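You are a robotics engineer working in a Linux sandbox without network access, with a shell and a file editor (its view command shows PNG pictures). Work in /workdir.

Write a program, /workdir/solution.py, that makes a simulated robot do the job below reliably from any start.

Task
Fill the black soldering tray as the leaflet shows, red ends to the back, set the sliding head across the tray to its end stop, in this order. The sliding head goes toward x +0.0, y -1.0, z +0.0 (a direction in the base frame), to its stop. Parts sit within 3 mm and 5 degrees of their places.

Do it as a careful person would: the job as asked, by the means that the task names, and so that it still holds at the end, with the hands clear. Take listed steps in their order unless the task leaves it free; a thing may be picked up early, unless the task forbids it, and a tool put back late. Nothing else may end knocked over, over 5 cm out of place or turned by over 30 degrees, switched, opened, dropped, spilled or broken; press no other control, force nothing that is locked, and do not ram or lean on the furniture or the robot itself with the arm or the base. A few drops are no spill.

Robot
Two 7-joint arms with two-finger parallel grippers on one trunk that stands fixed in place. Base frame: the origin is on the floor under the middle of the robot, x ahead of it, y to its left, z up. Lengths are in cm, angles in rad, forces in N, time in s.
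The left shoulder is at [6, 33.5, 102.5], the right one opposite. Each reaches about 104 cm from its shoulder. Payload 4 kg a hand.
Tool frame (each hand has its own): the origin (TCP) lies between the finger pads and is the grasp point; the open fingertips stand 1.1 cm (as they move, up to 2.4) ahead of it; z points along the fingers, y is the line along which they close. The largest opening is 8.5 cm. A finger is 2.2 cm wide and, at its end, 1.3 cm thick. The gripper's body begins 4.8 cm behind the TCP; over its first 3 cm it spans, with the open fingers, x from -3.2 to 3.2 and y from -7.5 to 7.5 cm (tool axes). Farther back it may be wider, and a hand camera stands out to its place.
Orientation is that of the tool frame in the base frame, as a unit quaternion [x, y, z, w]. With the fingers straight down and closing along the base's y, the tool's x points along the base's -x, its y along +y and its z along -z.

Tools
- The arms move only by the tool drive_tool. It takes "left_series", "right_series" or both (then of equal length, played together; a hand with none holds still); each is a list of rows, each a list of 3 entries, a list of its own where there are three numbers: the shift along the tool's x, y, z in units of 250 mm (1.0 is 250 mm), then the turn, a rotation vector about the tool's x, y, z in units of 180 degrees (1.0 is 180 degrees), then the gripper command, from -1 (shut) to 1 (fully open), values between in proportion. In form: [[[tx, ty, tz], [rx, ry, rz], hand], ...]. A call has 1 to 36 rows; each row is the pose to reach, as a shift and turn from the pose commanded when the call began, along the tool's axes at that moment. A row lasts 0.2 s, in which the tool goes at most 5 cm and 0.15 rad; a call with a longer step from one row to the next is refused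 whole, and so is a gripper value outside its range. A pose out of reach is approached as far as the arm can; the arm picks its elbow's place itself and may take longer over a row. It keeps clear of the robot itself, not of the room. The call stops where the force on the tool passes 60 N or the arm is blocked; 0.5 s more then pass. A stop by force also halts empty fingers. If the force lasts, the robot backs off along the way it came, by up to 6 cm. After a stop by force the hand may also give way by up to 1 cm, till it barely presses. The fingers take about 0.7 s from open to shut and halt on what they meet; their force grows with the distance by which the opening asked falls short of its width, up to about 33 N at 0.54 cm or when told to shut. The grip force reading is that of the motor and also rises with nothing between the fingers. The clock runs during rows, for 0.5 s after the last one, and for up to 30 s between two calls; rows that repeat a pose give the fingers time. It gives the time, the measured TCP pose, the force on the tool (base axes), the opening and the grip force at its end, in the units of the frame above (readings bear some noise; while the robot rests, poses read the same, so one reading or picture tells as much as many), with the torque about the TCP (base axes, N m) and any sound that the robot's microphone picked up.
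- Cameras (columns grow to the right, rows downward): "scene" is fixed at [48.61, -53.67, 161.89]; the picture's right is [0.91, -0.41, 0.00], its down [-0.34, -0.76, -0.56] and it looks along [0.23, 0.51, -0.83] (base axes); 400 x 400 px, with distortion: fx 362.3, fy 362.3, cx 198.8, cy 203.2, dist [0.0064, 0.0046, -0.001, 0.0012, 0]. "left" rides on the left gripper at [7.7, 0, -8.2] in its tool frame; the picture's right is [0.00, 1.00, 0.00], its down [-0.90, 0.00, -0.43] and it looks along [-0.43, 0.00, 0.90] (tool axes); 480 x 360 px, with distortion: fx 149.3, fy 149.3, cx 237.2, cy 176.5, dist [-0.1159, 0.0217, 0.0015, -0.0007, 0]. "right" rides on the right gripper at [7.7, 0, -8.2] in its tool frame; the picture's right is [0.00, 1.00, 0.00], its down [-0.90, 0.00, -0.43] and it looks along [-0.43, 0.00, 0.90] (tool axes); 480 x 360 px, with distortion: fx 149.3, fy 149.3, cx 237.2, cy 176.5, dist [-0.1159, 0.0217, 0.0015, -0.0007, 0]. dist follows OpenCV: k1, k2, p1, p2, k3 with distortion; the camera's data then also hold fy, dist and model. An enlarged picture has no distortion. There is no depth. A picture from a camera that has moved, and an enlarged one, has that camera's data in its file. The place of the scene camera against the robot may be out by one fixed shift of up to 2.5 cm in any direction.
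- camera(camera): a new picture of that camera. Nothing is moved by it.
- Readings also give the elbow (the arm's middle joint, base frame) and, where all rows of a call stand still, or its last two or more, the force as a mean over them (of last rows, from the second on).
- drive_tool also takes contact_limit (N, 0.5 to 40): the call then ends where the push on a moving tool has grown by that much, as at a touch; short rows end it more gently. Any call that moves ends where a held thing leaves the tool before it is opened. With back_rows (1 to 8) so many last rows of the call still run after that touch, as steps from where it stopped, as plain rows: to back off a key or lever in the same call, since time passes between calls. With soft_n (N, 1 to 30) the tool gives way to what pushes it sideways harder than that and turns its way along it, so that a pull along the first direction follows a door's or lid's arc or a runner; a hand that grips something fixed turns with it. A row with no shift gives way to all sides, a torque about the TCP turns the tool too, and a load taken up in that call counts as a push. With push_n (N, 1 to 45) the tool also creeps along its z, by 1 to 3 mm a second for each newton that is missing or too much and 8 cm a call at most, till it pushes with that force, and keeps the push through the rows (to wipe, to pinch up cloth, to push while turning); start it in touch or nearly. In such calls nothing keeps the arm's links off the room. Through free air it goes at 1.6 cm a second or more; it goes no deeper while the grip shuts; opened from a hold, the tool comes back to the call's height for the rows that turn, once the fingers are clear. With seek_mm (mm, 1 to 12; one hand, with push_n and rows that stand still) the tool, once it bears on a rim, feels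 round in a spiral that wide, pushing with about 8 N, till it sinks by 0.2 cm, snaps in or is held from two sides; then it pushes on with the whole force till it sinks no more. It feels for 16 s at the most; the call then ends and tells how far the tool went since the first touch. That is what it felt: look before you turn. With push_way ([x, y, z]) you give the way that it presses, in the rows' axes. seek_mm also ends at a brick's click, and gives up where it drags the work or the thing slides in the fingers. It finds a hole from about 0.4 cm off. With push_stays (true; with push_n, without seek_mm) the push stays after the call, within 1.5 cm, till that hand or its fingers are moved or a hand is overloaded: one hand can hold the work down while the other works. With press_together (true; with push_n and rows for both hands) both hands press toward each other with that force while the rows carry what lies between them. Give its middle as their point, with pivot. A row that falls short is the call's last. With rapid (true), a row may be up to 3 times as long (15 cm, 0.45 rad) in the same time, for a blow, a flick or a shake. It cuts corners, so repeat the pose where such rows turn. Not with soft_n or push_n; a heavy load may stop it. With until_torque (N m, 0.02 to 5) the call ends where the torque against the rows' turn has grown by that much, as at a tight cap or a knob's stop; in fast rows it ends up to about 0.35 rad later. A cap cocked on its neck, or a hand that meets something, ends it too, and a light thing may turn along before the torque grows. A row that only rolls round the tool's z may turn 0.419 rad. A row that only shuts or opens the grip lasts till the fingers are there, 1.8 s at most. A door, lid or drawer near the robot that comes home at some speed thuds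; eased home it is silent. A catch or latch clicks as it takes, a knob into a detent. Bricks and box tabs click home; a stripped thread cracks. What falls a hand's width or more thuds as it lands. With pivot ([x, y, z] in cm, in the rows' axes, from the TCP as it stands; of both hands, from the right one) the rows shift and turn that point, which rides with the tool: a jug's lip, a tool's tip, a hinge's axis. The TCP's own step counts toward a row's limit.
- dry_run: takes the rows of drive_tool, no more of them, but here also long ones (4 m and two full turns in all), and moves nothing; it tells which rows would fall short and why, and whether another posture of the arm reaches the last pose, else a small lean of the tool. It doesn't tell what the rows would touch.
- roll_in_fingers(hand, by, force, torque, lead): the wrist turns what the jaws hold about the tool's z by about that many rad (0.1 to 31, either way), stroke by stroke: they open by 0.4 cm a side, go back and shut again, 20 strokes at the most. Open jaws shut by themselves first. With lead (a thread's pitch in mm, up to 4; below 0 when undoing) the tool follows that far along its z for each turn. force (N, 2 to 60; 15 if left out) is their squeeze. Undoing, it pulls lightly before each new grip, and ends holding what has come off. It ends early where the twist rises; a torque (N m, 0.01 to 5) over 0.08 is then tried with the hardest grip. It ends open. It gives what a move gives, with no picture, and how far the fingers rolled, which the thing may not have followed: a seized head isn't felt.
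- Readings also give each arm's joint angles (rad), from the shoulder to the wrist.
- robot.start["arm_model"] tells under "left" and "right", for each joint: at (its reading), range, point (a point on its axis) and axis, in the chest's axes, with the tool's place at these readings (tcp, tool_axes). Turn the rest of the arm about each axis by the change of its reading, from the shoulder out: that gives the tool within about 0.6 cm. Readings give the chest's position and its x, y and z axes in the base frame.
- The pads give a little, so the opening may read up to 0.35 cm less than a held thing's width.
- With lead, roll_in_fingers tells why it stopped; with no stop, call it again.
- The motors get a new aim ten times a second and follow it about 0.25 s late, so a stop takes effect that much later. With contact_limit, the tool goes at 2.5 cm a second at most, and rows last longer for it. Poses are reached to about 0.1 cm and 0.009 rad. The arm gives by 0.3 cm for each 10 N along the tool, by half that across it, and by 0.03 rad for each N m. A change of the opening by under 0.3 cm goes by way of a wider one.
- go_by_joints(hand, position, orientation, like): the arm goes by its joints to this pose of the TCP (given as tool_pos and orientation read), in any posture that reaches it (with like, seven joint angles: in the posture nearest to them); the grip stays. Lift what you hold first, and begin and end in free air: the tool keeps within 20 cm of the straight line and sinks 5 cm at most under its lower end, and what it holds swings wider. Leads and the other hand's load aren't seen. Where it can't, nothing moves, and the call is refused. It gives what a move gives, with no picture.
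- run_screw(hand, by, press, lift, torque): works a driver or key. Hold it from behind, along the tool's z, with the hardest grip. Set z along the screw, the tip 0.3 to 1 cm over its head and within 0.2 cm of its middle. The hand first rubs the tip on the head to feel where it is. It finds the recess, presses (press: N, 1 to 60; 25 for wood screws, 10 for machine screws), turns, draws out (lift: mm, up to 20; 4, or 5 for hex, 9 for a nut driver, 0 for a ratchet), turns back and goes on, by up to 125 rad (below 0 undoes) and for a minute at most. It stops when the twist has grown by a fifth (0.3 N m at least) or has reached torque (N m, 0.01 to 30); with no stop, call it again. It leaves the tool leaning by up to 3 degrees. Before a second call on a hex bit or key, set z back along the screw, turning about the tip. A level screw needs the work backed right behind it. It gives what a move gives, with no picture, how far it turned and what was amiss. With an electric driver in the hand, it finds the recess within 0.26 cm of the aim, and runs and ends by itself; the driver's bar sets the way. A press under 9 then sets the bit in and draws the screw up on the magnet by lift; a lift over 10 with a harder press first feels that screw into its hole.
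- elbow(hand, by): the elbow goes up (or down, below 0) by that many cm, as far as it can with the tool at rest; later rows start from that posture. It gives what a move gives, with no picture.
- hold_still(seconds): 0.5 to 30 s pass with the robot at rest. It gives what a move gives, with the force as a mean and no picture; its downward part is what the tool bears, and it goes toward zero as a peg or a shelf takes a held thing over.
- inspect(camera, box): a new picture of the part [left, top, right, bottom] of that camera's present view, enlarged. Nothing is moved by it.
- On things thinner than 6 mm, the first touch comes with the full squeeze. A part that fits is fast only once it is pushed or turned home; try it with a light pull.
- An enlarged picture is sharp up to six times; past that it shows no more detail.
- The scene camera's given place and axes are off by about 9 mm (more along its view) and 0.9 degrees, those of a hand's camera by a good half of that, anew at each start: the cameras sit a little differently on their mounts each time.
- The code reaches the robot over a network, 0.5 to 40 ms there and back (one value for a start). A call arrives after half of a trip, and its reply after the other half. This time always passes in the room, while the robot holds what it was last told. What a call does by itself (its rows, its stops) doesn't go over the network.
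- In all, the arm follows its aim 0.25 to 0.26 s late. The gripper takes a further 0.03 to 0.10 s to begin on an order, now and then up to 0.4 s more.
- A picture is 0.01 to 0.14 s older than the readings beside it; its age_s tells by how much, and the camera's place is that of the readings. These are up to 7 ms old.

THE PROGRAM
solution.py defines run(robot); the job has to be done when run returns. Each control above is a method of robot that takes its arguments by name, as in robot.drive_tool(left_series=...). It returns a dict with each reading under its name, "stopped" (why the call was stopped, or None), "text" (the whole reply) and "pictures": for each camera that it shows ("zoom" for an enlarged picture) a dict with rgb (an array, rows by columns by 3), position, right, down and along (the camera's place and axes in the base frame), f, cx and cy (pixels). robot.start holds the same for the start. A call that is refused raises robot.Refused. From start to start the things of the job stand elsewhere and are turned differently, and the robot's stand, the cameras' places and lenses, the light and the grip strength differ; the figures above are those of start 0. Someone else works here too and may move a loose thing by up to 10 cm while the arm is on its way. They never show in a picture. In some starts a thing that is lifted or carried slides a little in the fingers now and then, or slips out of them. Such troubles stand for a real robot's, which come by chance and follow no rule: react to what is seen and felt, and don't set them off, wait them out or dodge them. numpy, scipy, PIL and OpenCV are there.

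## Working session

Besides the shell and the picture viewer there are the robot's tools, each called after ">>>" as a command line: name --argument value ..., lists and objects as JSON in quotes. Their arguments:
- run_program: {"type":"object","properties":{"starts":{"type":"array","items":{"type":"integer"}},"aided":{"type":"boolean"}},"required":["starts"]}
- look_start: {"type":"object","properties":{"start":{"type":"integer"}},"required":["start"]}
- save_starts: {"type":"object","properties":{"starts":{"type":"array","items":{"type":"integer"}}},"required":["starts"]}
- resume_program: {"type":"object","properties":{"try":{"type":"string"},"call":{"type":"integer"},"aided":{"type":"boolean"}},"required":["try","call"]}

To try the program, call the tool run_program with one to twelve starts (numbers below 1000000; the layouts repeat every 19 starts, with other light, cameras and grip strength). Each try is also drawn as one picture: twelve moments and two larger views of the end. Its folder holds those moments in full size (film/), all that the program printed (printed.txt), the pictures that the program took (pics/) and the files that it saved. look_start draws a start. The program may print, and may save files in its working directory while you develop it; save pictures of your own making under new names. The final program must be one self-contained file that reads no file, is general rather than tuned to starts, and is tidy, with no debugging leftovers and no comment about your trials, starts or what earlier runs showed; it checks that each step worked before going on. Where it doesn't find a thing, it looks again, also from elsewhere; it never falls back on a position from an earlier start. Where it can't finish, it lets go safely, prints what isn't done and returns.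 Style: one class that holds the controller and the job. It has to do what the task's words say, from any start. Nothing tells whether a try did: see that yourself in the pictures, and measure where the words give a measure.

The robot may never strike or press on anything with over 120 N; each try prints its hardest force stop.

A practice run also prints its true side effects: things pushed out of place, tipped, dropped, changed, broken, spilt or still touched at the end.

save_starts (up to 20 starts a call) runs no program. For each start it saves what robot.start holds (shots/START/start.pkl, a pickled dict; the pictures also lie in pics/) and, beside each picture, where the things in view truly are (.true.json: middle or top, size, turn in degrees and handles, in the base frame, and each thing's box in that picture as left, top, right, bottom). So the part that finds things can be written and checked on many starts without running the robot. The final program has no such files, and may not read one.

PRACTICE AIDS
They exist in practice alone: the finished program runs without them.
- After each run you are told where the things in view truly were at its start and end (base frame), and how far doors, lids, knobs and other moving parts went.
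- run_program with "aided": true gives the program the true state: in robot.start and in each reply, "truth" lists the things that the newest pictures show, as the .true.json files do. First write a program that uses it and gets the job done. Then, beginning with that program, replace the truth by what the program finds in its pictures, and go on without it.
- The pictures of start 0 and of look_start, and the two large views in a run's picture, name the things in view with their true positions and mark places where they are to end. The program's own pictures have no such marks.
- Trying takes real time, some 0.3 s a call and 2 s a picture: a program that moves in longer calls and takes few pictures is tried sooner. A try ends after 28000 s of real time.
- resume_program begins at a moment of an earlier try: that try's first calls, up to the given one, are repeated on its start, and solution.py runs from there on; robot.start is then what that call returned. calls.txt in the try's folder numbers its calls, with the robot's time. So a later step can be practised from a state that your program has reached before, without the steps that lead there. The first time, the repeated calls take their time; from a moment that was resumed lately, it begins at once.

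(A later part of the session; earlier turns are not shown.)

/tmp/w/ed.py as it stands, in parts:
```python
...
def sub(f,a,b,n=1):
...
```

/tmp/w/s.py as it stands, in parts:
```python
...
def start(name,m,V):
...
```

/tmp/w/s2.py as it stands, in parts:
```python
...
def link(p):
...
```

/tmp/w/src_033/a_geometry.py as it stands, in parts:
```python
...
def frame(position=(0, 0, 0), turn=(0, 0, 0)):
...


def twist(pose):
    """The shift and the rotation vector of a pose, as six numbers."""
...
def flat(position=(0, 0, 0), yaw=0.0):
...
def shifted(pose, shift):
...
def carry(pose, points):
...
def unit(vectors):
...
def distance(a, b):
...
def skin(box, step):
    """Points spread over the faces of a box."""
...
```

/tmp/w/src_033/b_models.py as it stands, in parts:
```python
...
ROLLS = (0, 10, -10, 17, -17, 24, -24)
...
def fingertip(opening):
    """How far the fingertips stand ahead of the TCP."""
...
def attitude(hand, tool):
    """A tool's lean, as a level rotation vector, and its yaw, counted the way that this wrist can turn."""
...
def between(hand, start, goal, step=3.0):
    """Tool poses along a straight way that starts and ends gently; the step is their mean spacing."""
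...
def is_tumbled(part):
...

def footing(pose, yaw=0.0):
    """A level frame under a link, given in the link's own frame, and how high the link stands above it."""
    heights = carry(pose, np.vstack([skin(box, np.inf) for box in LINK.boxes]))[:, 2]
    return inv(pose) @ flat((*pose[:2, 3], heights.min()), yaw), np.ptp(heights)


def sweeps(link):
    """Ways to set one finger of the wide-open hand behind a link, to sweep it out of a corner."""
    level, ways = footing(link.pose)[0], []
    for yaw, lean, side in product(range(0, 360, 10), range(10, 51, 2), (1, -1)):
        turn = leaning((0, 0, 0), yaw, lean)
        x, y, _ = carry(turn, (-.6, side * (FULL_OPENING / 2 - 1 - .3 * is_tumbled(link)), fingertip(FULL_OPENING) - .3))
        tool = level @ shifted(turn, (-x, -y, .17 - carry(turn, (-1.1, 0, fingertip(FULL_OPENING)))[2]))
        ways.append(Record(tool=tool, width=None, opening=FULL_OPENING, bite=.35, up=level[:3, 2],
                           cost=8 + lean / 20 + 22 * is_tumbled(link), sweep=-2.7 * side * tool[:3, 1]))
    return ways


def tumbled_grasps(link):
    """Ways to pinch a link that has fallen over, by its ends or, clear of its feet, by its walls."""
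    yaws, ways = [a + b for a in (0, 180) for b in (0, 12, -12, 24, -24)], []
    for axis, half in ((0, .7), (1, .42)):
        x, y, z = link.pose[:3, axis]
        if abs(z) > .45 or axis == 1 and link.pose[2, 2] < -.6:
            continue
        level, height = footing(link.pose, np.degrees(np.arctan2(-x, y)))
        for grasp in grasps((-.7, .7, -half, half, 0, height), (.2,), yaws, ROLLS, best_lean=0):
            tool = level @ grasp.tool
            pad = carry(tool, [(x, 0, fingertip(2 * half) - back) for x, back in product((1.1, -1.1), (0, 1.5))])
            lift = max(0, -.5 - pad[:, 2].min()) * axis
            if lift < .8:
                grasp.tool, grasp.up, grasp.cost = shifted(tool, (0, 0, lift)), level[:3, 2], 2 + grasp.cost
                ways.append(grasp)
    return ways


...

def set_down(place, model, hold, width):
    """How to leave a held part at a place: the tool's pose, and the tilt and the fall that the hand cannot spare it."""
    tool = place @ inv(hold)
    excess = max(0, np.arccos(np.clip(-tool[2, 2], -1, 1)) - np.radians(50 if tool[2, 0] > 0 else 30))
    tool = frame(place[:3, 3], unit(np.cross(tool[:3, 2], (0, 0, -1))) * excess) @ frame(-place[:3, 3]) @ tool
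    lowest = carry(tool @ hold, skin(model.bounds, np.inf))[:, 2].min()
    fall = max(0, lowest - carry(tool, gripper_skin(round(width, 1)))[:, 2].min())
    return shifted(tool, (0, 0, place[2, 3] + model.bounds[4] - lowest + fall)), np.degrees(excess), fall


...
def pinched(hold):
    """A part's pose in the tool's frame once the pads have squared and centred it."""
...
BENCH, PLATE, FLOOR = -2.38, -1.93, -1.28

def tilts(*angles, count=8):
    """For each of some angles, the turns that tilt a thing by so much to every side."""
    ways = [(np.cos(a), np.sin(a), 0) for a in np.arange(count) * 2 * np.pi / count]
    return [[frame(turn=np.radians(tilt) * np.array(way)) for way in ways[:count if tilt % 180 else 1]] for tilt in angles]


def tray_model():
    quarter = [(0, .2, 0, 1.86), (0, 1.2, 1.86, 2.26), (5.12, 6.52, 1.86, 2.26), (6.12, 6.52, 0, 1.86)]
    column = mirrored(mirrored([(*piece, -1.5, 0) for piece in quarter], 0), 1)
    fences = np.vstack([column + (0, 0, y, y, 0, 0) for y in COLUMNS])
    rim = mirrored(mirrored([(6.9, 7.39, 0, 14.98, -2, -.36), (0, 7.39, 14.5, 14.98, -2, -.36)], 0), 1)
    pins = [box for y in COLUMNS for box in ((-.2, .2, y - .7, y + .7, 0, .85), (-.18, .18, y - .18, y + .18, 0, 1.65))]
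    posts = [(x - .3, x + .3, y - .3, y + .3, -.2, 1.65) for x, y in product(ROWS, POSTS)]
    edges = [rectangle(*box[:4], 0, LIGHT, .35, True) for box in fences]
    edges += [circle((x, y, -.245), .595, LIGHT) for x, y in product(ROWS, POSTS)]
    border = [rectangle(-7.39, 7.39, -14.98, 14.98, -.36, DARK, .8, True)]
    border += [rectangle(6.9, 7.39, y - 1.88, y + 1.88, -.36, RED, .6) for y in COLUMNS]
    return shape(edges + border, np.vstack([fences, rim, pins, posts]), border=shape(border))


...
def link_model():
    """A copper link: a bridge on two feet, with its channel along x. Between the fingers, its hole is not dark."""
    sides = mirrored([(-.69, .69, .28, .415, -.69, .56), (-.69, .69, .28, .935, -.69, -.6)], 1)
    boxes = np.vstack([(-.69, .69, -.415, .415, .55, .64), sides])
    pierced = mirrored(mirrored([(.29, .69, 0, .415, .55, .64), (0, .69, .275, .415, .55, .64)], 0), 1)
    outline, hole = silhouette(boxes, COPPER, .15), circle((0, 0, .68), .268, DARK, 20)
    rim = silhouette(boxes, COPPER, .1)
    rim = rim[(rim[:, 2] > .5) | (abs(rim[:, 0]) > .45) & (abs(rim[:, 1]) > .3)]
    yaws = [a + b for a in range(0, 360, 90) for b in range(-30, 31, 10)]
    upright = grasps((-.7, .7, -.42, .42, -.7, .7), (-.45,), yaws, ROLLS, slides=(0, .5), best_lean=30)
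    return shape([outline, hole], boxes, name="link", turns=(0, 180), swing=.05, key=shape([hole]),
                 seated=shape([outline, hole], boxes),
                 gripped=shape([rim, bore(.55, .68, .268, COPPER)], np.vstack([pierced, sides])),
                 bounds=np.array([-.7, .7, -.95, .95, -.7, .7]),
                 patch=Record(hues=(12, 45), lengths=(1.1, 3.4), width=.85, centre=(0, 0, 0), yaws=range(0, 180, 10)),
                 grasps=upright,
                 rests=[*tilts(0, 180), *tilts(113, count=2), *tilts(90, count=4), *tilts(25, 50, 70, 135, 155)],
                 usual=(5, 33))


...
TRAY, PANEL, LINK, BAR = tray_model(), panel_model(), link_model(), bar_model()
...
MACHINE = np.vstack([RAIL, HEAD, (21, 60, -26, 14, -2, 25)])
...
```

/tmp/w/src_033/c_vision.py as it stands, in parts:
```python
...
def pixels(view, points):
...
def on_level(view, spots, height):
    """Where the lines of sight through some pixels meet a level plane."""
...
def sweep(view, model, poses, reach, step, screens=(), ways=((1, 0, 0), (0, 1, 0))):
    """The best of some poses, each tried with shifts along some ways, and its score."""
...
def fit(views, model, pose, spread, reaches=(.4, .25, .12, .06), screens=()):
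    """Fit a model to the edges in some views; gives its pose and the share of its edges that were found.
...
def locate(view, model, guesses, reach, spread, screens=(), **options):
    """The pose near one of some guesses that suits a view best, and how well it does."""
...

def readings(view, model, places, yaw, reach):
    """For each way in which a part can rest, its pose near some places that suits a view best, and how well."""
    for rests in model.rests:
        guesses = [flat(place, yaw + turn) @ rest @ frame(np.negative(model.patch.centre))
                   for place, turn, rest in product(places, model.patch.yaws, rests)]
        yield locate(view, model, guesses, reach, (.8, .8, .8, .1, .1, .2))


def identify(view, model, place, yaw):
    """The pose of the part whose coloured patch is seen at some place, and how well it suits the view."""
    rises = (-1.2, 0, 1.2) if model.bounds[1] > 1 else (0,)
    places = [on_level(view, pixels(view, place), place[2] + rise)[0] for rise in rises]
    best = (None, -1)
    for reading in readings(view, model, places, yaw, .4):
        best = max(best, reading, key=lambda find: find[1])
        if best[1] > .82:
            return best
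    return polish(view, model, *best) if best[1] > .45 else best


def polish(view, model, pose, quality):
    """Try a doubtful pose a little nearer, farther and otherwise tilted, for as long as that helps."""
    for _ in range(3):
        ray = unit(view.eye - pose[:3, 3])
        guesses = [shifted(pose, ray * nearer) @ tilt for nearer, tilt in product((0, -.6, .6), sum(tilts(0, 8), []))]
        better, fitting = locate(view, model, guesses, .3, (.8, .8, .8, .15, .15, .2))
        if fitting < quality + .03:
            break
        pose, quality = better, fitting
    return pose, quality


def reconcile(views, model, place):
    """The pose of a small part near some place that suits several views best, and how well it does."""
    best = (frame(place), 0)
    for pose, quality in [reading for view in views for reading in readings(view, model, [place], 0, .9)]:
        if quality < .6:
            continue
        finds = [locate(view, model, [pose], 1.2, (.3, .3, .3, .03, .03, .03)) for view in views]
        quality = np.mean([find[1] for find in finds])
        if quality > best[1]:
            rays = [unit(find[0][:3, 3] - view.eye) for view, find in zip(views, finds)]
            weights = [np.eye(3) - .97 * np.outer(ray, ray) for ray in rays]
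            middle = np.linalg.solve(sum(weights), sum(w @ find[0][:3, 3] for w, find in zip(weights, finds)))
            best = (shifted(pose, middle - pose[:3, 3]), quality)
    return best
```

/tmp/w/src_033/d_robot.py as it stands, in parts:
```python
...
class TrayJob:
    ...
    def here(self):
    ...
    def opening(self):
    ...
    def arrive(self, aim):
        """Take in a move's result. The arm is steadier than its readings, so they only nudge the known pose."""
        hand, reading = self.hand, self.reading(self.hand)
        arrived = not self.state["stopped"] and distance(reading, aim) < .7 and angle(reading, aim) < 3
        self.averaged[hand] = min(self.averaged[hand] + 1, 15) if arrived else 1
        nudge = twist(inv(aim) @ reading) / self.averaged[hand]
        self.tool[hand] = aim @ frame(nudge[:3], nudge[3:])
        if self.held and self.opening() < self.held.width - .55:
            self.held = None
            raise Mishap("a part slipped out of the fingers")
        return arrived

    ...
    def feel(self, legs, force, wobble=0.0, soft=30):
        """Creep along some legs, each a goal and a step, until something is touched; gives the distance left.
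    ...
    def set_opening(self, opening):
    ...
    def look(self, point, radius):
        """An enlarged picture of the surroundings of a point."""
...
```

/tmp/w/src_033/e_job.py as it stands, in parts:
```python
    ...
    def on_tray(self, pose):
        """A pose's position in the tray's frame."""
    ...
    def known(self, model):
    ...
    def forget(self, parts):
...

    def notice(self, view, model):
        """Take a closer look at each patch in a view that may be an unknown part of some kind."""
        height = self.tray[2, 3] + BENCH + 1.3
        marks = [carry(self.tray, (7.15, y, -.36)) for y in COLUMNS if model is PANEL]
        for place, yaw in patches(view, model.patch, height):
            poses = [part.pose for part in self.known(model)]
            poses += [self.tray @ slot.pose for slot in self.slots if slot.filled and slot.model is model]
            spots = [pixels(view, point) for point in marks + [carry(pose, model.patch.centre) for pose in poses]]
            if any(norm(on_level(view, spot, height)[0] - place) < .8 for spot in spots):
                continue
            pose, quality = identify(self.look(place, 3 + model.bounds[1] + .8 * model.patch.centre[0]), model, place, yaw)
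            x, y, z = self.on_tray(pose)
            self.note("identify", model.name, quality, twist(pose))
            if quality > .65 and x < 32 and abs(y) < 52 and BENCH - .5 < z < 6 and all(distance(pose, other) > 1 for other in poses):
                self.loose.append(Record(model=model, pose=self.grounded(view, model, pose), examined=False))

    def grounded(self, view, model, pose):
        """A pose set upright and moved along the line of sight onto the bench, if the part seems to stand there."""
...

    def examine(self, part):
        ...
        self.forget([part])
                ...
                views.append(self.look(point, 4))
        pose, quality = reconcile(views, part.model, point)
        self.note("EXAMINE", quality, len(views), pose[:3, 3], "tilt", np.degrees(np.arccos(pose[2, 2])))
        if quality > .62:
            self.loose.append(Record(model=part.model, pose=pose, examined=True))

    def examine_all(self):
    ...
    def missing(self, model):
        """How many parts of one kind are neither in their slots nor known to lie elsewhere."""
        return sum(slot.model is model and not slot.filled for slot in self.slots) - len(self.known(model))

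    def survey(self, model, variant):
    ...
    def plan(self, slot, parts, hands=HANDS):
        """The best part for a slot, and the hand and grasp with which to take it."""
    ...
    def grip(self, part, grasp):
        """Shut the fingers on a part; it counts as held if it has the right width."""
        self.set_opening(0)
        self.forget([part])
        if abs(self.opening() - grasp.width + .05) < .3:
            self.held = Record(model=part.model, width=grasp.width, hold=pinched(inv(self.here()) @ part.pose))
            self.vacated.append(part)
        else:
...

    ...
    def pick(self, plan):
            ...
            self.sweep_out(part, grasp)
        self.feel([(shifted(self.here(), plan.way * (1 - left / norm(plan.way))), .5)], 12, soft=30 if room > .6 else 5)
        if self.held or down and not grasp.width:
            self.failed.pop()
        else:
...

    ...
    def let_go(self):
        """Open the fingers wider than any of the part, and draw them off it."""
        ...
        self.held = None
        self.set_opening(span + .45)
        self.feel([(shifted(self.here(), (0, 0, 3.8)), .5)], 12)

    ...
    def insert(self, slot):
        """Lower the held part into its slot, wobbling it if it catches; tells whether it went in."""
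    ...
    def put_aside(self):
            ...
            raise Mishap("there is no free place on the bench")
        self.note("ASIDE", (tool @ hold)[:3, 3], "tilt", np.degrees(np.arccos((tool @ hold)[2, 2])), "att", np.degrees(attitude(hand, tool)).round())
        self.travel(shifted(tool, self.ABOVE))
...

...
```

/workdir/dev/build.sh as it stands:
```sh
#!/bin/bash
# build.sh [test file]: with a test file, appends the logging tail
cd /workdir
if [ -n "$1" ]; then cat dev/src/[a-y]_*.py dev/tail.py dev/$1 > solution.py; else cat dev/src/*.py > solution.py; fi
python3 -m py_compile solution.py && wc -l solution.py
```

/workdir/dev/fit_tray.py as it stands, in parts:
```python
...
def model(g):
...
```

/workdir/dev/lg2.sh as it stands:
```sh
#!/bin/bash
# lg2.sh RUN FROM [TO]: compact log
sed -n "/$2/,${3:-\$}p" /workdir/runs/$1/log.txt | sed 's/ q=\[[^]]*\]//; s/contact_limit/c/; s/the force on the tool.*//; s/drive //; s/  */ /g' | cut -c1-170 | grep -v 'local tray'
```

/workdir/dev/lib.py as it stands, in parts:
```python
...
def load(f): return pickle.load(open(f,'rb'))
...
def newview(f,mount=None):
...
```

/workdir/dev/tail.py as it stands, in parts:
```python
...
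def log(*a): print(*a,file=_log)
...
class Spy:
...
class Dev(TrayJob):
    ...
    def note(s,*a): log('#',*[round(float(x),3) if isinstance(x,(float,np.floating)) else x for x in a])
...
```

```bash
cd /workdir; python3 - <<'E'
import sys; sys.path.insert(0,'/tmp/w')
from ed import *
between('c_vision.py','def reconcile(',None,'''def meeting_point(views, places):
    """Where the lines of sight from several views to some places come closest."""
    rays = [unit(place - view.eye) for view, place in zip(views, places)]
    weights = [np.eye(3) - .97 * np.outer(ray, ray) for ray in rays]
    return np.linalg.solve(sum(weights), sum(weight @ place for weight, place in zip(weights, places)))


def displaced(view, shift):
    """A view in which everything is taken to lie off by some shift."""
    return Record(**vars(view) | {"world": view.world @ frame(shift), "eye": view.eye - shift})


def reconcile(views, model, place):
    """The pose of a small part near some place that suits several views best, and how well it does."""
    def search(pose, step):
        return [sweep(view, model, [pose], 1.2, step, ways=view.world[:2, :3]) for view in views]

    guesses = [flat(place, yaw) @ rest for yaw, rest in product(model.patch.yaws, sum(model.rests, []))]
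    guesses.sort(key=lambda guess: -sum(score for _, score in search(guess, .15)))
    best = (frame(place), 0)
    for pose in guesses[:30]:
        for reaches in ((.3, .2), (.2, .12), (.12, .06)):
            places = [found[:3, 3] for found, _ in search(pose, .08)]
            middle = meeting_point(views, places)
            aligned = [displaced(view, seen - middle) for view, seen in zip(views, places)]
            pose, _ = fit(aligned, model, shifted(pose, middle - pose[:3, 3]), (.3, .3, .3, .2, .2, .2), reaches)
        quality = np.mean([locate(view, model, [pose], .5, (.3, .3, .3, .03, .03, .03))[1] for view in views])
        best = max(best, (pose, quality), key=lambda find: find[1])
    return best
''')
between('c_vision.py','def readings(','def polish(','''def identify(view, model, place, yaw):
    """The pose of the part whose coloured patch is seen at some place, and how well it suits the view."""
    rises = (-1.2, 0, 1.2) if model.bounds[1] > 1 else (0,)
    places = [on_level(view, pixels(view, place), place[2] + rise)[0] for rise in rises]
    best = (None, -1)
    for rests in model.rests:
        guesses = [flat(place, yaw + turn) @ rest @ frame(np.negative(model.patch.centre))
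                   for place, turn, rest in product(places, model.patch.yaws, rests)]
        best = max(best, locate(view, model, guesses, .4, (.8, .8, .8, .1, .1, .2)), key=lambda find: find[1])
        if best[1] > .82:
            return best
    return polish(view, model, *best) if best[1] > .45 else best


''')
sub('b_models.py','''                 patch=Record(hues=(12, 45), lengths=(1.1, 3.4), width=.85, centre=(0, 0, 0), yaws=range(0, 180, 10)),
                 grasps=upright,
                 rests=[*tilts(0, 180), *tilts(113, count=2), *tilts(90, count=4), *tilts(25, 50, 70, 135, 155)],
                 usual=(5, 33))''','''                 patch=Record(hues=(12, 37), lengths=(1.1, 3.4), width=.85, centre=(0, 0, 0), yaws=range(0, 180, 10)),
                 grasps=upright, rests=tilts(0, 180, 113, 90, 23, 45, 68, 135, 157), usual=(5, 33))''')
between('b_models.py','def tilts(','def tray_model','''def tilts(*angles):
    """For each of some angles, the turns that tilt a thing by so much to every side."""
    ways = [np.array([np.cos(a), np.sin(a), 0]) for a in np.arange(8) * np.pi / 4]
    return [[frame(turn=np.radians(tilt) * way) for way in ways[:8 if tilt % 180 else 1]] for tilt in angles]


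''')
between('b_models.py','def footing(','def sweeps','''def footing(link, yaw=0.0):
    """A level frame under a link, given in the link's own frame, and the link's corners in that level frame."""
    corners = np.vstack([skin(box, np.inf) for box in LINK.boxes])
    level = inv(link.pose) @ flat((*link.pose[:2, 3], carry(link.pose, corners)[:, 2].min()), yaw)
    return level, carry(inv(level), corners)


''')
sub('b_models.py','level, ways = footing(link.pose)[0], []','level, ways = footing(link)[0], []')
between('b_models.py','def tumbled_grasps(','def set_down','''def square_grasps(link):
    """Ways to pinch a link that has fallen over, by its ends or, clear of its feet, by its walls."""
    yaws, ways = [a + b for a in (0, 180) for b in (0, 12, -12, 24, -24)], []
    for axis, half in ((0, .7), (1, .42)):
        x, y, z = link.pose[:3, axis]
        if abs(z) > .45 or axis == 1 and link.pose[2, 2] < -.6:
            continue
        level, corners = footing(link, np.degrees(np.arctan2(-x, y)))
        for grasp in grasps((-.7, .7, -half, half, 0, corners[:, 2].max()), (.2,), yaws, ROLLS, best_lean=0):
            tool = level @ grasp.tool
            pad = carry(tool, [(x, 0, fingertip(2 * half) - back) for x, back in product((1.1, -1.1), (0, 1.5))])
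            lift = max(0, -.5 - pad[:, 2].min()) * axis
            if lift < .8:
                grasp.tool, grasp.up, grasp.cost = shifted(tool, (0, 0, lift)), level[:3, 2], 2 + grasp.cost
                grasp.opening = max(grasp.opening, round(2 * abs(corners @ (inv(level) @ tool)[:3, 1]).max() + .7, 1))
                ways.append(grasp)
    return ways


def rough_grasps(link):
    """Ways to pinch a link that has fallen over from any side, however it will then sit in the fingers."""
    ways = []
    for yaw in range(0, 180, 15):
        level, corners = footing(link, yaw)
        low, high = corners.min(0), corners.max(0)
        half, middle = (high - low) / 2, (high + low) / 2 * (1, 1, 0)
        for grasp in grasps((-half[0], half[0], -half[1], half[1], 0, high[2]), (.2, .65), (0, 180), best_lean=0):
            grasp.tool, grasp.up, grasp.cost = level @ shifted(grasp.tool, middle), level[:3, 2], 4 * half[1] + 3 + grasp.cost
            ways.append(grasp)
    return ways


def ways_to_take(part):
    """The grasps that may suit a part as it lies, the best first."""
    ways = part.model.grasps + (sweeps(part) if part.model is LINK else [])
    ways += square_grasps(part) + rough_grasps(part) if is_tumbled(part) else []
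    return sorted(ways, key=lambda grasp: grasp.cost)


''')
E
grep -n "tilts(" dev/src/*.py | cut -c1-140
```

```text
dev/src/b_models.py:247:def tilts(*angles):
dev/src/b_models.py:275:                 rests=tilts(0, 15, 30), usual=(-14, 8))
dev/src/b_models.py:293:                 grasps=upright, rests=tilts(0, 180, 113, 90, 23, 45, 68, 135, 157), usual=(5, 33))
dev/src/b_models.py:302:                 seated=shape(outline, bounds), rests=tilts(0), usual=(0, -32), grasps=grasps(bounds, (-.4,), (0, 18
dev/src/c_vision.py:166:        guesses = [shifted(pose, ray * nearer) @ tilt for nearer, tilt in product((0, -.6, .6), sum(tilts(0, 8), [])
```

```bash
cd /workdir; python3 - <<'E'
import sys; sys.path.insert(0,'/tmp/w')
from ed import *
sub('b_models.py','''                grasp.opening = max(grasp.opening, round(2 * abs(corners @ (inv(level) @ tool)[:3, 1]).max() + .7, 1))
''','''                grasp.opening = round(grasp.opening + .9 * axis, 1)
''')
sub('e_job.py','''        """Shut the fingers on a part; it counts as held if it has the right width."""
        self.set_opening(0)
        self.forget([part])
        if abs(self.opening() - grasp.width + .05) < .3:
            self.held = Record(model=part.model, width=grasp.width, hold=pinched(inv(self.here()) @ part.pose))
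''','''        """Shut the fingers on a part. It counts as held if it has the right width; a tumbled link has many."""
        self.set_opening(0)
        self.forget([part])
        narrowest, widest = (.55, 2.5) if is_tumbled(part) else (grasp.width - .35, grasp.width + .25)
        if narrowest < self.opening() < widest:
            self.held = Record(model=part.model, width=self.opening(), narrowest=narrowest - .2,
                               hold=pinched(inv(self.here()) @ part.pose))
''')
sub('d_robot.py','self.opening() < self.held.width - .55','self.opening() < self.held.narrowest')
sub('e_job.py','self.set_opening(span + .45)','self.set_opening(max(span, self.opening()) + .45)')
sub('e_job.py','''        self.feel([(shifted(self.here(), plan.way * (1 - left / norm(plan.way))), .5)], 12, soft=30 if room > .6 else 5)
        if self.held or down and not grasp.width:
''','''        above = shifted(self.here(), plan.way * (1 - left / norm(plan.way)))
        if self.feel([(above, .5)], 12, soft=30 if room > .6 else 5) > 3 and self.held:
            self.let_go()
        if self.held or down and not grasp.width:
''')
sub('e_job.py','''    def notice(self, view, model):
''','''    def accounted_for(self, model):
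        """The poses of all parts of one kind that are in their slots or known to lie elsewhere."""
        seated = [self.tray @ slot.pose for slot in self.slots if slot.filled and slot.model is model]
        return seated + [part.pose for part in self.known(model)]

    def enter(self, model, pose, examined):
        """List a loose part, unless it is one that is accounted for or it cannot be on the bench."""
        x, y, z = self.on_tray(pose)
        new = all(distance(pose, other) > 1 for other in self.accounted_for(model))
        if new and x < 32 and abs(y) < 52 and BENCH - .5 < z < 6:
            self.loose.append(Record(model=model, pose=pose, examined=examined))

    def notice(self, view, model):
''')
between('e_job.py','''            poses = [part.pose for part in self.known(model)]
''','''    def grounded(''','''            points = marks + [carry(pose, model.patch.centre) for pose in self.accounted_for(model)]
            if any(norm(on_level(view, pixels(view, point), height)[0] - place) < .8 for point in points):
                continue
            closer = self.look(place, 3 + model.bounds[1] + .8 * model.patch.centre[0])
            pose, quality = identify(closer, model, place, yaw)
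            self.note("identify", model.name, quality, twist(pose))
            if quality > .65:
                self.enter(model, self.grounded(view, model, pose), examined=False)

''')
sub('e_job.py','''            self.loose.append(Record(model=part.model, pose=pose, examined=True))
''','''            self.enter(part.model, pose, examined=True)
''')
sub('e_job.py','''        return sum(slot.model is model and not slot.filled for slot in self.slots) - len(self.known(model))
''','''        return sum(slot.model is model for slot in self.slots) - len(self.accounted_for(model))
''')
sub('e_job.py','''        pose, quality = reconcile(views, part.model, point)
''','''        if not views:
            return
        pose, quality = reconcile(views, part.model, point)
''')
sub('e_job.py','np.degrees(np.arccos((tool @ hold)[2, 2]))','np.degrees(np.arccos(min(1, (tool @ hold)[2, 2])))')
E
grep -n "held.width" dev/src/*.py | cut -c1-170; cat /tmp/w/k8.py | head -40
```

```text
dev/src/e_job.py:288:            target = self.placing(self.hand, self.here(), slot, self.held.hold, self.held.width, swings=swings)
dev/src/e_job.py:329:                and all(self.leeway(tool, round(self.held.width + 1.5, 1), None) > 1 for tool in tools)
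dev/src/e_job.py:330:                and self.room(tool, self.ground, self.held.width) > -.15
dev/src/e_job.py:341:        tools = [set_down(place, model, hold, self.held.width)[0] for place in places]
exec(open('/workdir/dev/lib.py').read())
class R: pass
st=load('/workdir/shots/0/start.pkl'); r=R(); r.start=st
j=TrayJob(r); j.tray=flat((70.5,-2,76.38)); j.note=lambda *a:None
print(len(gripper_skin(2.4)))
links=[(18.7,21.7,36),(20,23.5,-34),(20,23.5,56),(20.6,24.4,-34),(18.8,25.2,-11),(22.5,21.5,-8),(16.8,26.5,-13),(23.3,26.6,18),(18.7,26.4,36),(22.4,24.7,-21),(16.1,26.9,1),(20,25.1,-10),(17.8,29.8,-17),(15.9,30.9,23),(14.1,31.6,16)]
for x,y,yw in links:
    p=Record(model=LINK,pose=j.tray@flat((x,y,BENCH+.7),yw),examined=False); j.loose=[p]; t=time.time()
    b=j.plan(j.slots[8],[p])
    tool=p.pose@b.grasp.tool
    j.hand=b.hand; j.asked['left']=b.grasp.opening; j.state=dict(st,left_gripper_width=b.grasp.opening); j.tool['left']=j.tray@leaning((0,9,8),-90,30)
    t1=time.time()-t; t=time.time()
    try: n=len(j.route(shifted(tool,b.way)))
    except Mishap as e: n=str(e)
    print((x,y,yw),'cost %.1f room %.2f'%(b.cost,b.room),b.grasp.width,b.grasp.opening,np.degrees(attitude(b.hand,tool)).round(),b.way.round(1),'roll',np.degrees(tool[2,1]).round(),n,'%.1f s %.1f s'%(t1,time.time()-t))
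```

```bash
cd /workdir; cat > /tmp/w/k20.py <<'E'
exec(open('/workdir/dev/lib.py').read())
sets=load('/tmp/w/sets.pkl')
sel=[s for s in sets if any(k in s[0] for k in('100/v064','100/v087','107/v078','107/v095','3/v086','6/v100','6/v109','111/v071'))]
st=load('/workdir/shots/0/start.pkl')
def one(s):
    vs=[newview(f) for f in s]; d=vs[0].d
    for v in vs: v.screens.append((d['tray'],MACHINE))
    t=time.process_time(); P,q=reconcile(vs,LINK,d['point']); t=time.process_time()-t
    out=f"{s[0][14:]} q={q:.2f} {P[:3,3].round(1)} tilt {np.degrees(np.arccos(P[2,2])):.0f} x^ {np.degrees(np.arccos(abs(P[2,0]))):.0f} t={t:.0f}"
    j=TrayJob(Record(start=st)); j.tray=d['tray']; j.note=lambda *a:None
    S=load(sorted(glob.glob(os.path.dirname(s[0])+'/state*.pkl'),key=lambda f:int(f.split('state')[-1][:-4]))[-1]); j.ground=S['ground']
    for x in j.slots[:8]: x.filled=True
    p=Record(model=LINK,pose=P,examined=True); j.loose=[p]
    for k in range(4):
        t=time.process_time(); b=j.plan(j.slots[8],[p])
        if not b: out+='\n   none'; break
        tool=P@b.grasp.tool; j.failed.append(tool)
        _,tilt,fall=set_down(frame(),LINK,pinched(inv(b.grasp.tool)),b.grasp.width or 1)
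        out+=f"\n   {b.hand} cost {b.cost:.1f} own {b.grasp.cost:.1f} room {b.room:.2f} w {b.grasp.width and round(b.grasp.width,2)} {b.grasp.opening} att {np.degrees(attitude(b.hand,tool)).round()} axis {b.grasp.tool[:3,1].round(1)} left tilt {tilt:.0f} fall {fall:.1f} t={time.process_time()-t:.0f}"
    return out
from multiprocessing import Pool
for o in Pool(2).imap(one,sel): print(o,flush=True)
E
OMP_NUM_THREADS=1 python3 /tmp/w/k20.py
```

```text
030_start3/v086.pkl q=0.98 [58.8 10.2 74.9] tilt 110 x^ 57 t=35
   left cost 16.8 own 7.7 room 0.90 w 1.87 3.1 att [   0.    0. -165.] axis [-0.1 -0.3  0.9] left tilt 40 fall 0.3 t=16
   left cost 16.9 own 7.8 room 0.90 w 1.91 3.1 att [   0.    0. -180.] axis [ 0.1 -0.5  0.9] left tilt 40 fall 0.3 t=16
   left cost 17.3 own 8.4 room 0.90 w 1.93 3.1 att [ 5. -9. 30.] axis [ 0.3  0.2 -0.9] left tilt 40 fall 0.2 t=18
   left cost 17.5 own 8.6 room 0.90 w 1.91 3.1 att [   0.   15. -180.] axis [ 0.1 -0.5  0.9] left tilt 40 fall 0.2 t=19
031_start6/v100.pkl q=0.96 [60.8 17.  74.8] tilt 112 x^ 90 t=34
   left cost 13.5 own 4.4 room 0.90 w 1.4 2.6 att [   9.  -23. -158.] axis [ 1. -0. -0.] left tilt 37 fall 0.1 t=37
   left cost 13.7 own 5.2 room 0.90 w 1.4 2.6 att [ 17. -42.  22.] axis [-1.  0.  0.] left tilt 37 fall 0.1 t=42
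   left cost 14.2 own 5.0 room 0.90 w 1.4 2.6 att [  15.  -37. -158.] axis [ 1. -0. -0.] left tilt 22 fall 0.5 t=45
   left cost 14.7 own 5.6 room 0.90 w 1.4 2.9 att [  14.  -21. -146.] axis [ 1.  -0.1  0.2] left tilt 37 fall 0.1 t=43
031_start6/v109.pkl q=0.96 [61.7 14.7 74.5] tilt 175 x^ 89 t=43
   left cost 27.7 own 5.0 room 0.55 w 1.4 2.9 att [  2.  10. -10.] axis [-1.  -0.2 -0. ] left tilt 115 fall 0.0 t=43
   left cost 28.8 own 7.0 room 0.62 w 1.4 3.0 att [  9.  23. -22.] axis [-0.9 -0.4 -0.1] left tilt 100 fall 0.2 t=44
   left cost 29.0 own 5.0 room 0.52 w 1.4 2.9 att [  -2.  -10. -190.] axis [1.  0.2 0. ] left tilt 125 fall 0.0 t=46
   left cost 29.2 own 6.2 room 0.90 w 1.4 3.0 att [ -4.  -9. -22.] axis [-0.9 -0.4 -0.1] left tilt 145 fall 0.0 t=45
033_start100/v064.pkl q=0.98 [61.6 20.7 74.8] tilt 125 x^ 35 t=42
   left cost 18.2 own 8.7 room 0.90 w 1.94 3.1 att [  9.   5. -60.] axis [0.6 0.  0.8] left tilt 40 fall 0.4 t=18
   left cost 18.6 own 8.5 room 0.90 w 2.2 3.4 att [ -0.   0. -75.] axis [0.6 0.3 0.8] left tilt 40 fall 0.7 t=17
   left cost 18.8 own 8.8 room 0.90 w 2.31 3.5 att [ -0.   0. -90.] axis [0.5 0.5 0.7] left tilt 40 fall 0.7 t=17
   left cost 18.9 own 9.5 room 0.90 w 2.2 3.4 att [-14.  -4. -75.] axis [0.6 0.3 0.8] left tilt 40 fall 0.4 t=19
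033_start100/v087.pkl q=0.86 [61.4 21.5 74.9] tilt 100 x^ 24 t=42
   left cost 12.1 own 3.7 room 0.90 w 0.84 2.9 att [   8.  -13. -149.] axis [ 0.4  0.9 -0.1] left tilt 36 fall 0.0 t=21
   left cost 13.1 own 4.9 room 0.90 w 0.84 3.2 att [  10.  -11. -137.] axis [0.4 0.9 0.1] left tilt 34 fall 0.0 t=21
   left cost 14.1 own 6.3 room 0.90 w 0.84 3.4 att [  16.  -11. -125.] axis [0.4 0.9 0.3] left tilt 26 fall 0.0 t=17
   left cost 14.3 own 5.5 room 0.90 w 0.84 3.4 att [   4.   -3. -125.] axis [0.4 0.9 0.3] left tilt 41 fall 0.0 t=17
033_start107/v078.pkl q=0.89 [58.2 14.4 74.7] tilt 104 x^ 25 t=42
   left cost 17.0 own 7.6 room 0.90 w 1.77 3.0 att [-0. -0. 15.] axis [-0.2  0.2 -1. ] left tilt 40 fall 0.4 t=26
   left cost 17.0 own 7.6 room 0.90 w 1.77 3.0 att [   0.   -0. -180.] axis [0.3 0.1 1. ] left tilt 40 fall 0.4 t=19
   left cost 17.2 own 7.8 room 0.90 w 1.87 3.1 att [-0. -0. 30.] axis [-0.1  0.4 -0.9] left tilt 40 fall 0.4 t=18
   left cost 17.4 own 8.5 room 0.90 w 1.77 3.0 att [  4. -14.  15.] axis [-0.2  0.2 -1. ] left tilt 40 fall 0.2 t=21
Still running in the background as job /tmp/bash_jobs.1000/980bdd36652f (pid 8938).
```

```bash
cd /workdir; sleep 100; cat /tmp/bash_jobs.1000/980bdd36652f/stdout | tail -11; for s in 38 45 53; do dev/lg2.sh 032_start$s 'FILL 12' '/HEAD/' | grep -B3 -A7 'slipped' | cut -c1-140; done
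```

```text
   left cost 18.9 own 9.5 room 0.90 w 2.2 3.4 att [-14.  -4. -75.] axis [0.6 0.3 0.8] left tilt 40 fall 0.4 t=19
033_start100/v087.pkl q=0.86 [61.4 21.5 74.9] tilt 100 x^ 24 t=42
   left cost 12.1 own 3.7 room 0.90 w 0.84 2.9 att [   8.  -13. -149.] axis [ 0.4  0.9 -0.1] left tilt 36 fall 0.0 t=21
   left cost 13.1 own 4.9 room 0.90 w 0.84 3.2 att [  10.  -11. -137.] axis [0.4 0.9 0.1] left tilt 34 fall 0.0 t=21
   left cost 14.1 own 6.3 room 0.90 w 0.84 3.4 att [  16.  -11. -125.] axis [0.4 0.9 0.3] left tilt 26 fall 0.0 t=17
   left cost 14.3 own 5.5 room 0.90 w 0.84 3.4 att [   4.   -3. -125.] axis [0.4 0.9 0.3] left tilt 41 fall 0.0 t=17
033_start107/v078.pkl q=0.89 [58.2 14.4 74.7] tilt 104 x^ 25 t=42
   left cost 17.0 own 7.6 room 0.90 w 1.77 3.0 att [-0. -0. 15.] axis [-0.2  0.2 -1. ] left tilt 40 fall 0.4 t=26
   left cost 17.0 own 7.6 room 0.90 w 1.77 3.0 att [   0.   -0. -180.] axis [0.3 0.1 1. ] left tilt 40 fall 0.4 t=19
   left cost 17.2 own 7.8 room 0.90 w 1.87 3.1 att [-0. -0. 30.] axis [-0.1  0.4 -0.9] left tilt 40 fall 0.4 t=18
   left cost 17.4 own 8.5 room 0.90 w 1.77 3.0 att [  4. -14.  15.] axis [-0.2  0.2 -1. ] left tilt 40 fall 0.2 t=21
 [288] t=624.5 r n=9 p=[68.05, -36.74, 81.09] F=[-0.9, 0.7, -0.5] w=1.41 g=36.5 {'c': 12, 'soft_n': 30} 
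 [289] t=628.2 r n=23 p=[66.79, -27.07, 87.37] F=[0.2, 3.4, -1.1] w=0.0 g=27.5 stopped in row 11 (right hand): the held thing left the tool;
 TEXT heard: thud | stopped in row 11 (right hand): the held thing left the tool; the commanded pose is now the measured one
# MISHAP a part slipped out of the fingers
 [290] t=630.8 r n=10 p=[65.19, -34.28, 97.72] F=[0.4, -0.3, -0.4] w=8.48 g=0.1 
 [291] look 90 survey right [ 70.4 -34. 74. ] r=21.4
 [292] look 91 notice right [ 67.2 -35.3 75.3] r=17.1
# identify bar 0.869 [ 66.828 -35.435 73.962 0.001 -0.015 0.188]
# PLAN right bar [ 66.864 -35.418 74.419] cost 3.492 room 0.9 att [ 2. -10. 11.] 1.39 2.6 [0. 0. 4.2]
 [293] t=632.2 r n=1 p=[65.18, -34.28, 97.77] F=[0.3, 0.3, -0.4] w=2.65 g=0.1 
 [294] t=634.1 r n=7 p=[66.44, -35.56, 80.79] F=[0.4, 0.1, 0.9] w=2.65 g=0.1 
 [300] t=709.5 r n=9 p=[67.55, -30.85, 81.03] F=[0.0, -0.6, -1.5] w=1.39 g=33.1 {'c': 12, 'soft_n': 30} 
 [301] t=712.6 r n=28 p=[69.0, -24.67, 83.38] F=[-0.4, -0.1, -0.2] w=0.0 g=26.1 stopped in row 11 (right hand): the held thing left the tool
 TEXT stopped in row 11 (right hand): the held thing left the tool; the commanded pose is now the measured one
# MISHAP a part slipped out of the fingers
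 [302] t=720.4 r n=36 p=[65.2, -34.27, 97.68] F=[1.2, 0.1, 0.0] w=8.51 g=0.1 
 [303] t=721.1 r n=1 p=[65.26, -33.89, 97.58] F=[-0.3, 0.1, -0.5] w=8.51 g=0.1 
 [304] look 103 survey right [ 70.5 -34. 74. ] r=21.4
 [305] look 104 notice right [ 68. -29.4 75.3] r=17.1
# identify bar 0.877 [ 68.132 -29.291 74.316 0.013 -0.173 2.991]
# PLAN right bar [ 68.144 -29.323 74.539] cost 3.624 room 0.9 att [ 2. 15. 172.] 1.39 2.6 [0. 0. 4.2]
 [306] t=722.7 r n=1 p=[65.27, -33.92, 97.57] F=[-0.2, -0.1, -0.4] w=2.6 g=0.0 
 [284] t=610.3 r n=9 p=[72.18, -29.59, 80.89] F=[1.2, 0.1, -1.3] w=1.39 g=36.9 {'c': 12, 'soft_n': 30} 
 [285] t=613.7 r n=28 p=[70.42, -27.62, 88.22] F=[-0.4, 1.1, -0.2] w=0.0 g=29.9 stopped in row 11 (right hand): the held thing left the tool
 TEXT heard: thud | stopped in row 11 (right hand): the held thing left the tool; the commanded pose is now the measured one
# MISHAP a part slipped out of the fingers
 [286] t=615.4 r n=6 p=[65.66, -34.17, 97.57] F=[0.1, -0.9, 0.1] w=8.53 g=0.1 
 [287] look 98 survey right [ 70.7 -34. 73.9] r=21.4
 [288] look 99 notice right [ 70.8 -30.1 75.2] r=17.1
# identify bar 0.977 [ 70.666 -30.056 74.372 -0.052 -0.038 0.131]
# PLAN right bar [ 70.663 -30.066 74.463] cost 3.644 room 0.9 att [ 2. -15. 8.] 1.39 2.6 [0. 0. 4.2]
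 [289] t=617.0 r n=1 p=[65.67, -34.15, 97.56] F=[0.1, -0.1, -0.1] w=2.62 g=0.0 
 [290] t=619.0 r n=7 p=[70.2, -30.16, 80.74] F=[-1.0, 0.3, -0.7] w=2.62 g=0.0 
```

```bash
cd /workdir; cat > dev/t_bars.py <<'E'
class Chaos(Dev):
    drops=0
    def fill_all(s,model):
        if model is BAR: super().fill_all(model)
    def slide_head(s): pass
    def fill(s,slot):
        if not hasattr(s,'rng'): s.rng=np.random.default_rng(int(abs(s.robot.start['left_tool_pos'][0]*1000+s.robot.start['left_tool_pos'][1]*77777)))
        s.drops=0; s.surveys=0
        return super().fill(slot)
    def survey(s,model,variant):
        s.surveys+=1
        if s.surveys>12: raise SystemExit
        super().survey(model,variant)
        log('# TRUTH',[(t['centre'],t.get('yaw'),t.get('tilt')) for t in s.robot.truth or [] if 'bar' in t['name']])
    def command(s,control,**k):
        key=f'{s.hand}_series'
        if s.drops<4 and s.held and control=='drive_tool' and len(k[key])>8 and len(k)==1:
            rows=k[key]; n=len(rows); i=int(s.rng.integers(5,n)); g=2*(s.held.width+1.2)/8.5-1
            rows=rows[:i]+[[*rows[min(i+m,n-1)][:2],g] for m in range(2)]; rows=rows[:36]
            s.drops+=1; log('# CHAOS drop',s.held.model.name,i,n)
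            super().command(control,**{key:rows})
            super().command(control,**{key:[[[0,0,0],[0,0,0],g]]*2})
            return super().command(control,**{key:[[[0,0,0],[0,0,0],-1]]})
        return super().command(control,**k)
def run(robot):
    try: Chaos(Spy(robot)).run()
    except SystemExit: print('stopped')
E
dev/build.sh t_bars.py
```

```text
1483 solution.py
```

>>> run_program --starts '[0,1,3,6]' --aided true

```text
start 0: the program ran to its end; ended at 869 s after 454 calls; force stops 0; side effects: none; picture: runs/034_start0/film.png
truly, at the start (base frame, cm): red-ended solar panel middle [55.1, 23.0, 75.5], turned -177.0 degrees; red-ended solar panel middle [55.4, 16.3, 75.5], turned -175.0 degrees; red-ended solar panel middle [55.7, 9.6, 75.5], turned 4.0 degrees; red-ended solar panel middle [56.1, 2.9, 75.5], turned -178.0 degrees; red-ended solar panel middle [56.4, -3.7, 75.5], turned 2.0 degrees; red-ended solar panel middle [56.7, -10.4, 75.5], turned -177.0 degrees; red-ended solar panel middle [57.1, -17.1, 75.5], turned -179.0 degrees; red-ended solar panel middle [57.4, -23.8, 75.5], turned 3.0 degrees; copper link middle [65.4, 32.3, 74.7], turned -24.0 degrees; copper link middle [69.4, 30.1, 74.7], turned 9.0 degrees; copper link middle [89.2, 19.7, 74.7], turned 36.0 degrees; hold-down bar middle [70.2, -30.8, 74.6], turned -3.0 degrees; hold-down bar middle [68.3, -36.9, 74.6], turned 7.0 degrees; sliding head middle [76.1, 21.0, 85.6], slid to 0.0 (shut 0.0, open 41.0)
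truly, at the end (base frame, cm): red-ended solar panel middle [55.1, 23.0, 75.5], turned -177.0 degrees; red-ended solar panel middle [55.4, 16.3, 75.5], turned -175.0 degrees; red-ended solar panel middle [55.7, 9.6, 75.5], turned 4.0 degrees; red-ended solar panel middle [56.1, 2.9, 75.5], turned -178.0 degrees; red-ended solar panel middle [56.4, -3.7, 75.5], turned 2.0 degrees; red-ended solar panel middle [56.7, -10.4, 75.5], turned -177.0 degrees; red-ended solar panel middle [57.1, -17.1, 75.5], turned -179.0 degrees; red-ended solar panel middle [57.4, -23.8, 75.5], turned 3.0 degrees; copper link middle [65.4, 32.3, 74.7], turned -24.0 degrees; copper link middle [69.4, 30.1, 74.7], turned 9.0 degrees; copper link middle [75.8, 29.5, 74.7], turned -14.0 degrees; copper link middle [89.2, 19.7, 74.7], turned 36.0 degrees; hold-down bar middle [73.7, -2.0, 76.8], turned 90.0 degrees; hold-down bar middle [67.4, -2.1, 76.8], turned -90.0 degrees; sliding head middle [76.1, 21.0, 85.6], slid to 0.0 (shut 0.0, open 41.0); long panel board middle [56.2, -0.4, 74.7], turned -87.0 degrees
truly, parts that move: sliding head slides from 0 (shut) to 410 (open) mm: 0 at the start, 0 to 0 on the way, 0 at the end
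Done: the tray is filled and the head stands at its stop.

start 1: the program ran to its end; ended at 948 s after 548 calls; force stops 0; side effects: none; picture: runs/034_start1/film.png
truly, at the start (base frame, cm): red-ended solar panel middle [57.5, 29.0, 75.5], turned 179.0 degrees; red-ended solar panel middle [57.5, 22.3, 75.5], turned -179.0 degrees; red-ended solar panel middle [57.4, 15.6, 75.5], turned 0.0 degrees; red-ended solar panel middle [57.3, 8.9, 75.5], turned 178.0 degrees; red-ended solar panel middle [57.3, 2.2, 75.5], turned -2.0 degrees; red-ended solar panel middle [57.2, -4.5, 75.5], turned 179.0 degrees; red-ended solar panel middle [57.1, -11.2, 75.5], turned 177.0 degrees; red-ended solar panel middle [57.0, -17.9, 75.5], turned -1.0 degrees; copper link middle [64.9, 31.8, 74.7], turned -13.0 degrees; copper link middle [68.4, 31.8, 74.7], turned -23.0 degrees; copper link middle [72.9, 33.5, 74.7], turned -14.0 degrees; copper link middle [88.3, 27.8, 74.7], turned -17.0 degrees; hold-down bar middle [72.2, -31.2, 74.6], turned -2.0 degrees; hold-down bar middle [70.7, -37.6, 74.6], turned -11.0 degrees; sliding head middle [76.1, 21.0, 85.6], slid to 0.0 (shut 0.0, open 41.0); long panel board middle [57.3, 5.6, 74.7], turned -91.0 degrees
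truly, at the end (base frame, cm): red-ended solar panel middle [57.5, 29.0, 75.5], turned 179.0 degrees; red-ended solar panel middle [57.5, 22.3, 75.5], turned -179.0 degrees; red-ended solar panel middle [57.4, 15.6, 75.5], turned 0.0 degrees; red-ended solar panel middle [57.3, 8.9, 75.5], turned 178.0 degrees; red-ended solar panel middle [57.3, 2.2, 75.5], turned -2.0 degrees; red-ended solar panel middle [57.2, -4.5, 75.5], turned 179.0 degrees; red-ended solar panel middle [57.1, -11.2, 75.5], turned 177.0 degrees; red-ended solar panel middle [57.0, -17.9, 75.5], turned -1.0 degrees; copper link middle [64.9, 31.8, 74.7], turned -13.0 degrees; copper link middle [68.4, 31.8, 74.7], turned -23.0 degrees; copper link middle [72.9, 33.5, 74.7], turned -14.0 degrees; copper link middle [88.3, 27.8, 74.7], turned -17.0 degrees; hold-down bar middle [68.1, -7.0, 76.8], turned -86.0 degrees; hold-down bar middle [73.6, -2.1, 76.8], turned 90.0 degrees; sliding head middle [76.1, 21.0, 85.6], slid to 0.0 (shut 0.0, open 41.0); red test lead middle [59.5, 47.8, 74.3]
truly, parts that move: sliding head slides from 0 (shut) to 410 (open) mm: 0 at the start, 0 to 0 on the way, 0 at the end
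stopped

start 3: the program ran to its end; ended at 1200 s after 737 calls; force stops 0; side effects: none; picture: runs/034_start3/film.png
truly, at the start (base frame, cm): red-ended solar panel middle [54.2, 28.4, 75.5], turned -178.0 degrees; red-ended solar panel middle [54.4, 21.7, 75.5], turned -176.0 degrees; red-ended solar panel middle [54.7, 15.0, 75.5], turned 3.0 degrees; red-ended solar panel middle [54.9, 8.3, 75.5], turned -179.0 degrees; red-ended solar panel middle [55.2, 1.6, 75.5], turned 1.0 degrees; red-ended solar panel middle [55.4, -5.1, 75.5], turned -178.0 degrees; red-ended solar panel middle [55.6, -11.8, 75.5], turned -180.0 degrees; red-ended solar panel middle [55.9, -18.5, 75.5], turned 2.0 degrees; copper link middle [72.2, 36.9, 74.7], turned -15.0 degrees; copper link middle [63.2, 32.2, 74.7], turned -3.0 degrees; copper link middle [76.0, 31.1, 74.7], turned -32.0 degrees; copper link middle [81.2, 34.5, 74.7], turned -29.0 degrees; hold-down bar middle [74.5, -31.5, 74.6], turned -1.0 degrees; hold-down bar middle [70.3, -38.1, 74.6], turned -13.0 degrees; sliding head middle [76.1, 21.0, 85.6], slid to 0.0 (shut 0.0, open 41.0); long panel board middle [55.0, 5.0, 74.7], turned -88.0 degrees
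truly, at the end (base frame, cm): red-ended solar panel middle [54.2, 28.4, 75.5], turned -178.0 degrees; red-ended solar panel middle [54.4, 21.7, 75.5], turned -176.0 degrees; red-ended solar panel middle [54.7, 15.0, 75.5], turned 3.0 degrees; red-ended solar panel middle [54.9, 8.3, 75.5], turned -179.0 degrees; red-ended solar panel middle [55.2, 1.6, 75.5], turned 1.0 degrees; red-ended solar panel middle [55.4, -5.1, 75.5], turned -178.0 degrees; red-ended solar panel middle [56.1, -11.8, 75.7], turned -172.0 degrees; red-ended solar panel middle [56.0, -17.0, 75.5], turned 57.0 degrees; copper link middle [72.2, 36.9, 74.7], turned -15.0 degrees; copper link middle [63.2, 32.2, 74.7], turned -3.0 degrees; copper link middle [76.0, 31.1, 74.7], turned -32.0 degrees; copper link middle [81.2, 34.5, 74.7], turned -29.0 degrees; hold-down bar middle [66.4, -9.0, 76.8], turned 87.0 degrees; hold-down bar middle [73.6, -2.1, 76.8], turned -90.0 degrees; sliding head middle [76.1, 21.0, 85.6], slid to 0.0 (shut 0.0, open 41.0); red test lead middle [59.5, 47.8, 74.3]
truly, parts that move: sliding head slides from 0 (shut) to 410 (open) mm: 0 at the start, 0 to 0 on the way, 0 at the end
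stopped

start 6: the program ran to its end; ended at 944 s after 513 calls; force stops 0; side effects: none; picture: runs/034_start6/film.png
truly, at the start (base frame, cm): red-ended solar panel middle [55.1, 23.9, 75.5], turned 179.0 degrees; red-ended solar panel middle [55.0, 17.2, 75.5], turned -179.0 degrees; red-ended solar panel middle [54.9, 10.5, 75.5], turned 0.0 degrees; red-ended solar panel middle [54.8, 3.8, 75.5], turned 178.0 degrees; red-ended solar panel middle [54.7, -2.9, 75.5], turned -2.0 degrees; red-ended solar panel middle [54.6, -9.6, 75.5], turned 179.0 degrees; red-ended solar panel middle [54.5, -16.3, 75.5], turned 177.0 degrees; red-ended solar panel middle [54.5, -23.0, 75.5], turned -1.0 degrees; copper link middle [61.0, 28.5, 74.7], turned 9.0 degrees; copper link middle [67.6, 34.0, 74.7], turned 6.0 degrees; copper link middle [71.9, 36.0, 74.7], turned 1.0 degrees; hold-down bar middle [73.8, -29.8, 74.6], turned 1.0 degrees; hold-down bar middle [67.7, -39.2, 74.6], turned -3.0 degrees; sliding head middle [76.1, 21.0, 85.6], slid to 0.0 (shut 0.0, open 41.0); long panel board middle [54.8, 0.4, 74.7], turned -91.0 degrees; red test lead middle [59.5, 47.8, 74.3]
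truly, at the end (base frame, cm): red-ended solar panel middle [55.1, 23.9, 75.5], turned 179.0 degrees; red-ended solar panel middle [55.0, 17.2, 75.5], turned -179.0 degrees; red-ended solar panel middle [54.9, 10.5, 75.5], turned 0.0 degrees; red-ended solar panel middle [54.8, 3.8, 75.5], turned 178.0 degrees; red-ended solar panel middle [54.7, -2.9, 75.5], turned -2.0 degrees; red-ended solar panel middle [54.6, -9.6, 75.5], turned 179.0 degrees; red-ended solar panel middle [54.5, -16.3, 75.5], turned 177.0 degrees; red-ended solar panel middle [54.6, -23.0, 75.5], turned -1.0 degrees; copper link middle [61.0, 28.5, 74.7], turned 9.0 degrees; copper link middle [67.6, 34.0, 74.7], turned 6.0 degrees; copper link middle [71.9, 36.0, 74.7], turned 1.0 degrees; copper link middle [77.8, 36.4, 74.7], turned 45.0 degrees; hold-down bar middle [63.0, -18.9, 76.5], turned 57.0 degrees; hold-down bar middle [72.4, -2.0, 76.8], turned -90.0 degrees; sliding head middle [76.1, 21.0, 85.6], slid to 0.0 (shut 0.0, open 41.0); red test lead middle [59.5, 47.8, 74.3]
truly, parts that move: sliding head slides from 0 (shut) to 410 (open) mm: 0 at the start, 0 to 0 on the way, 0 at the end
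stopped
```

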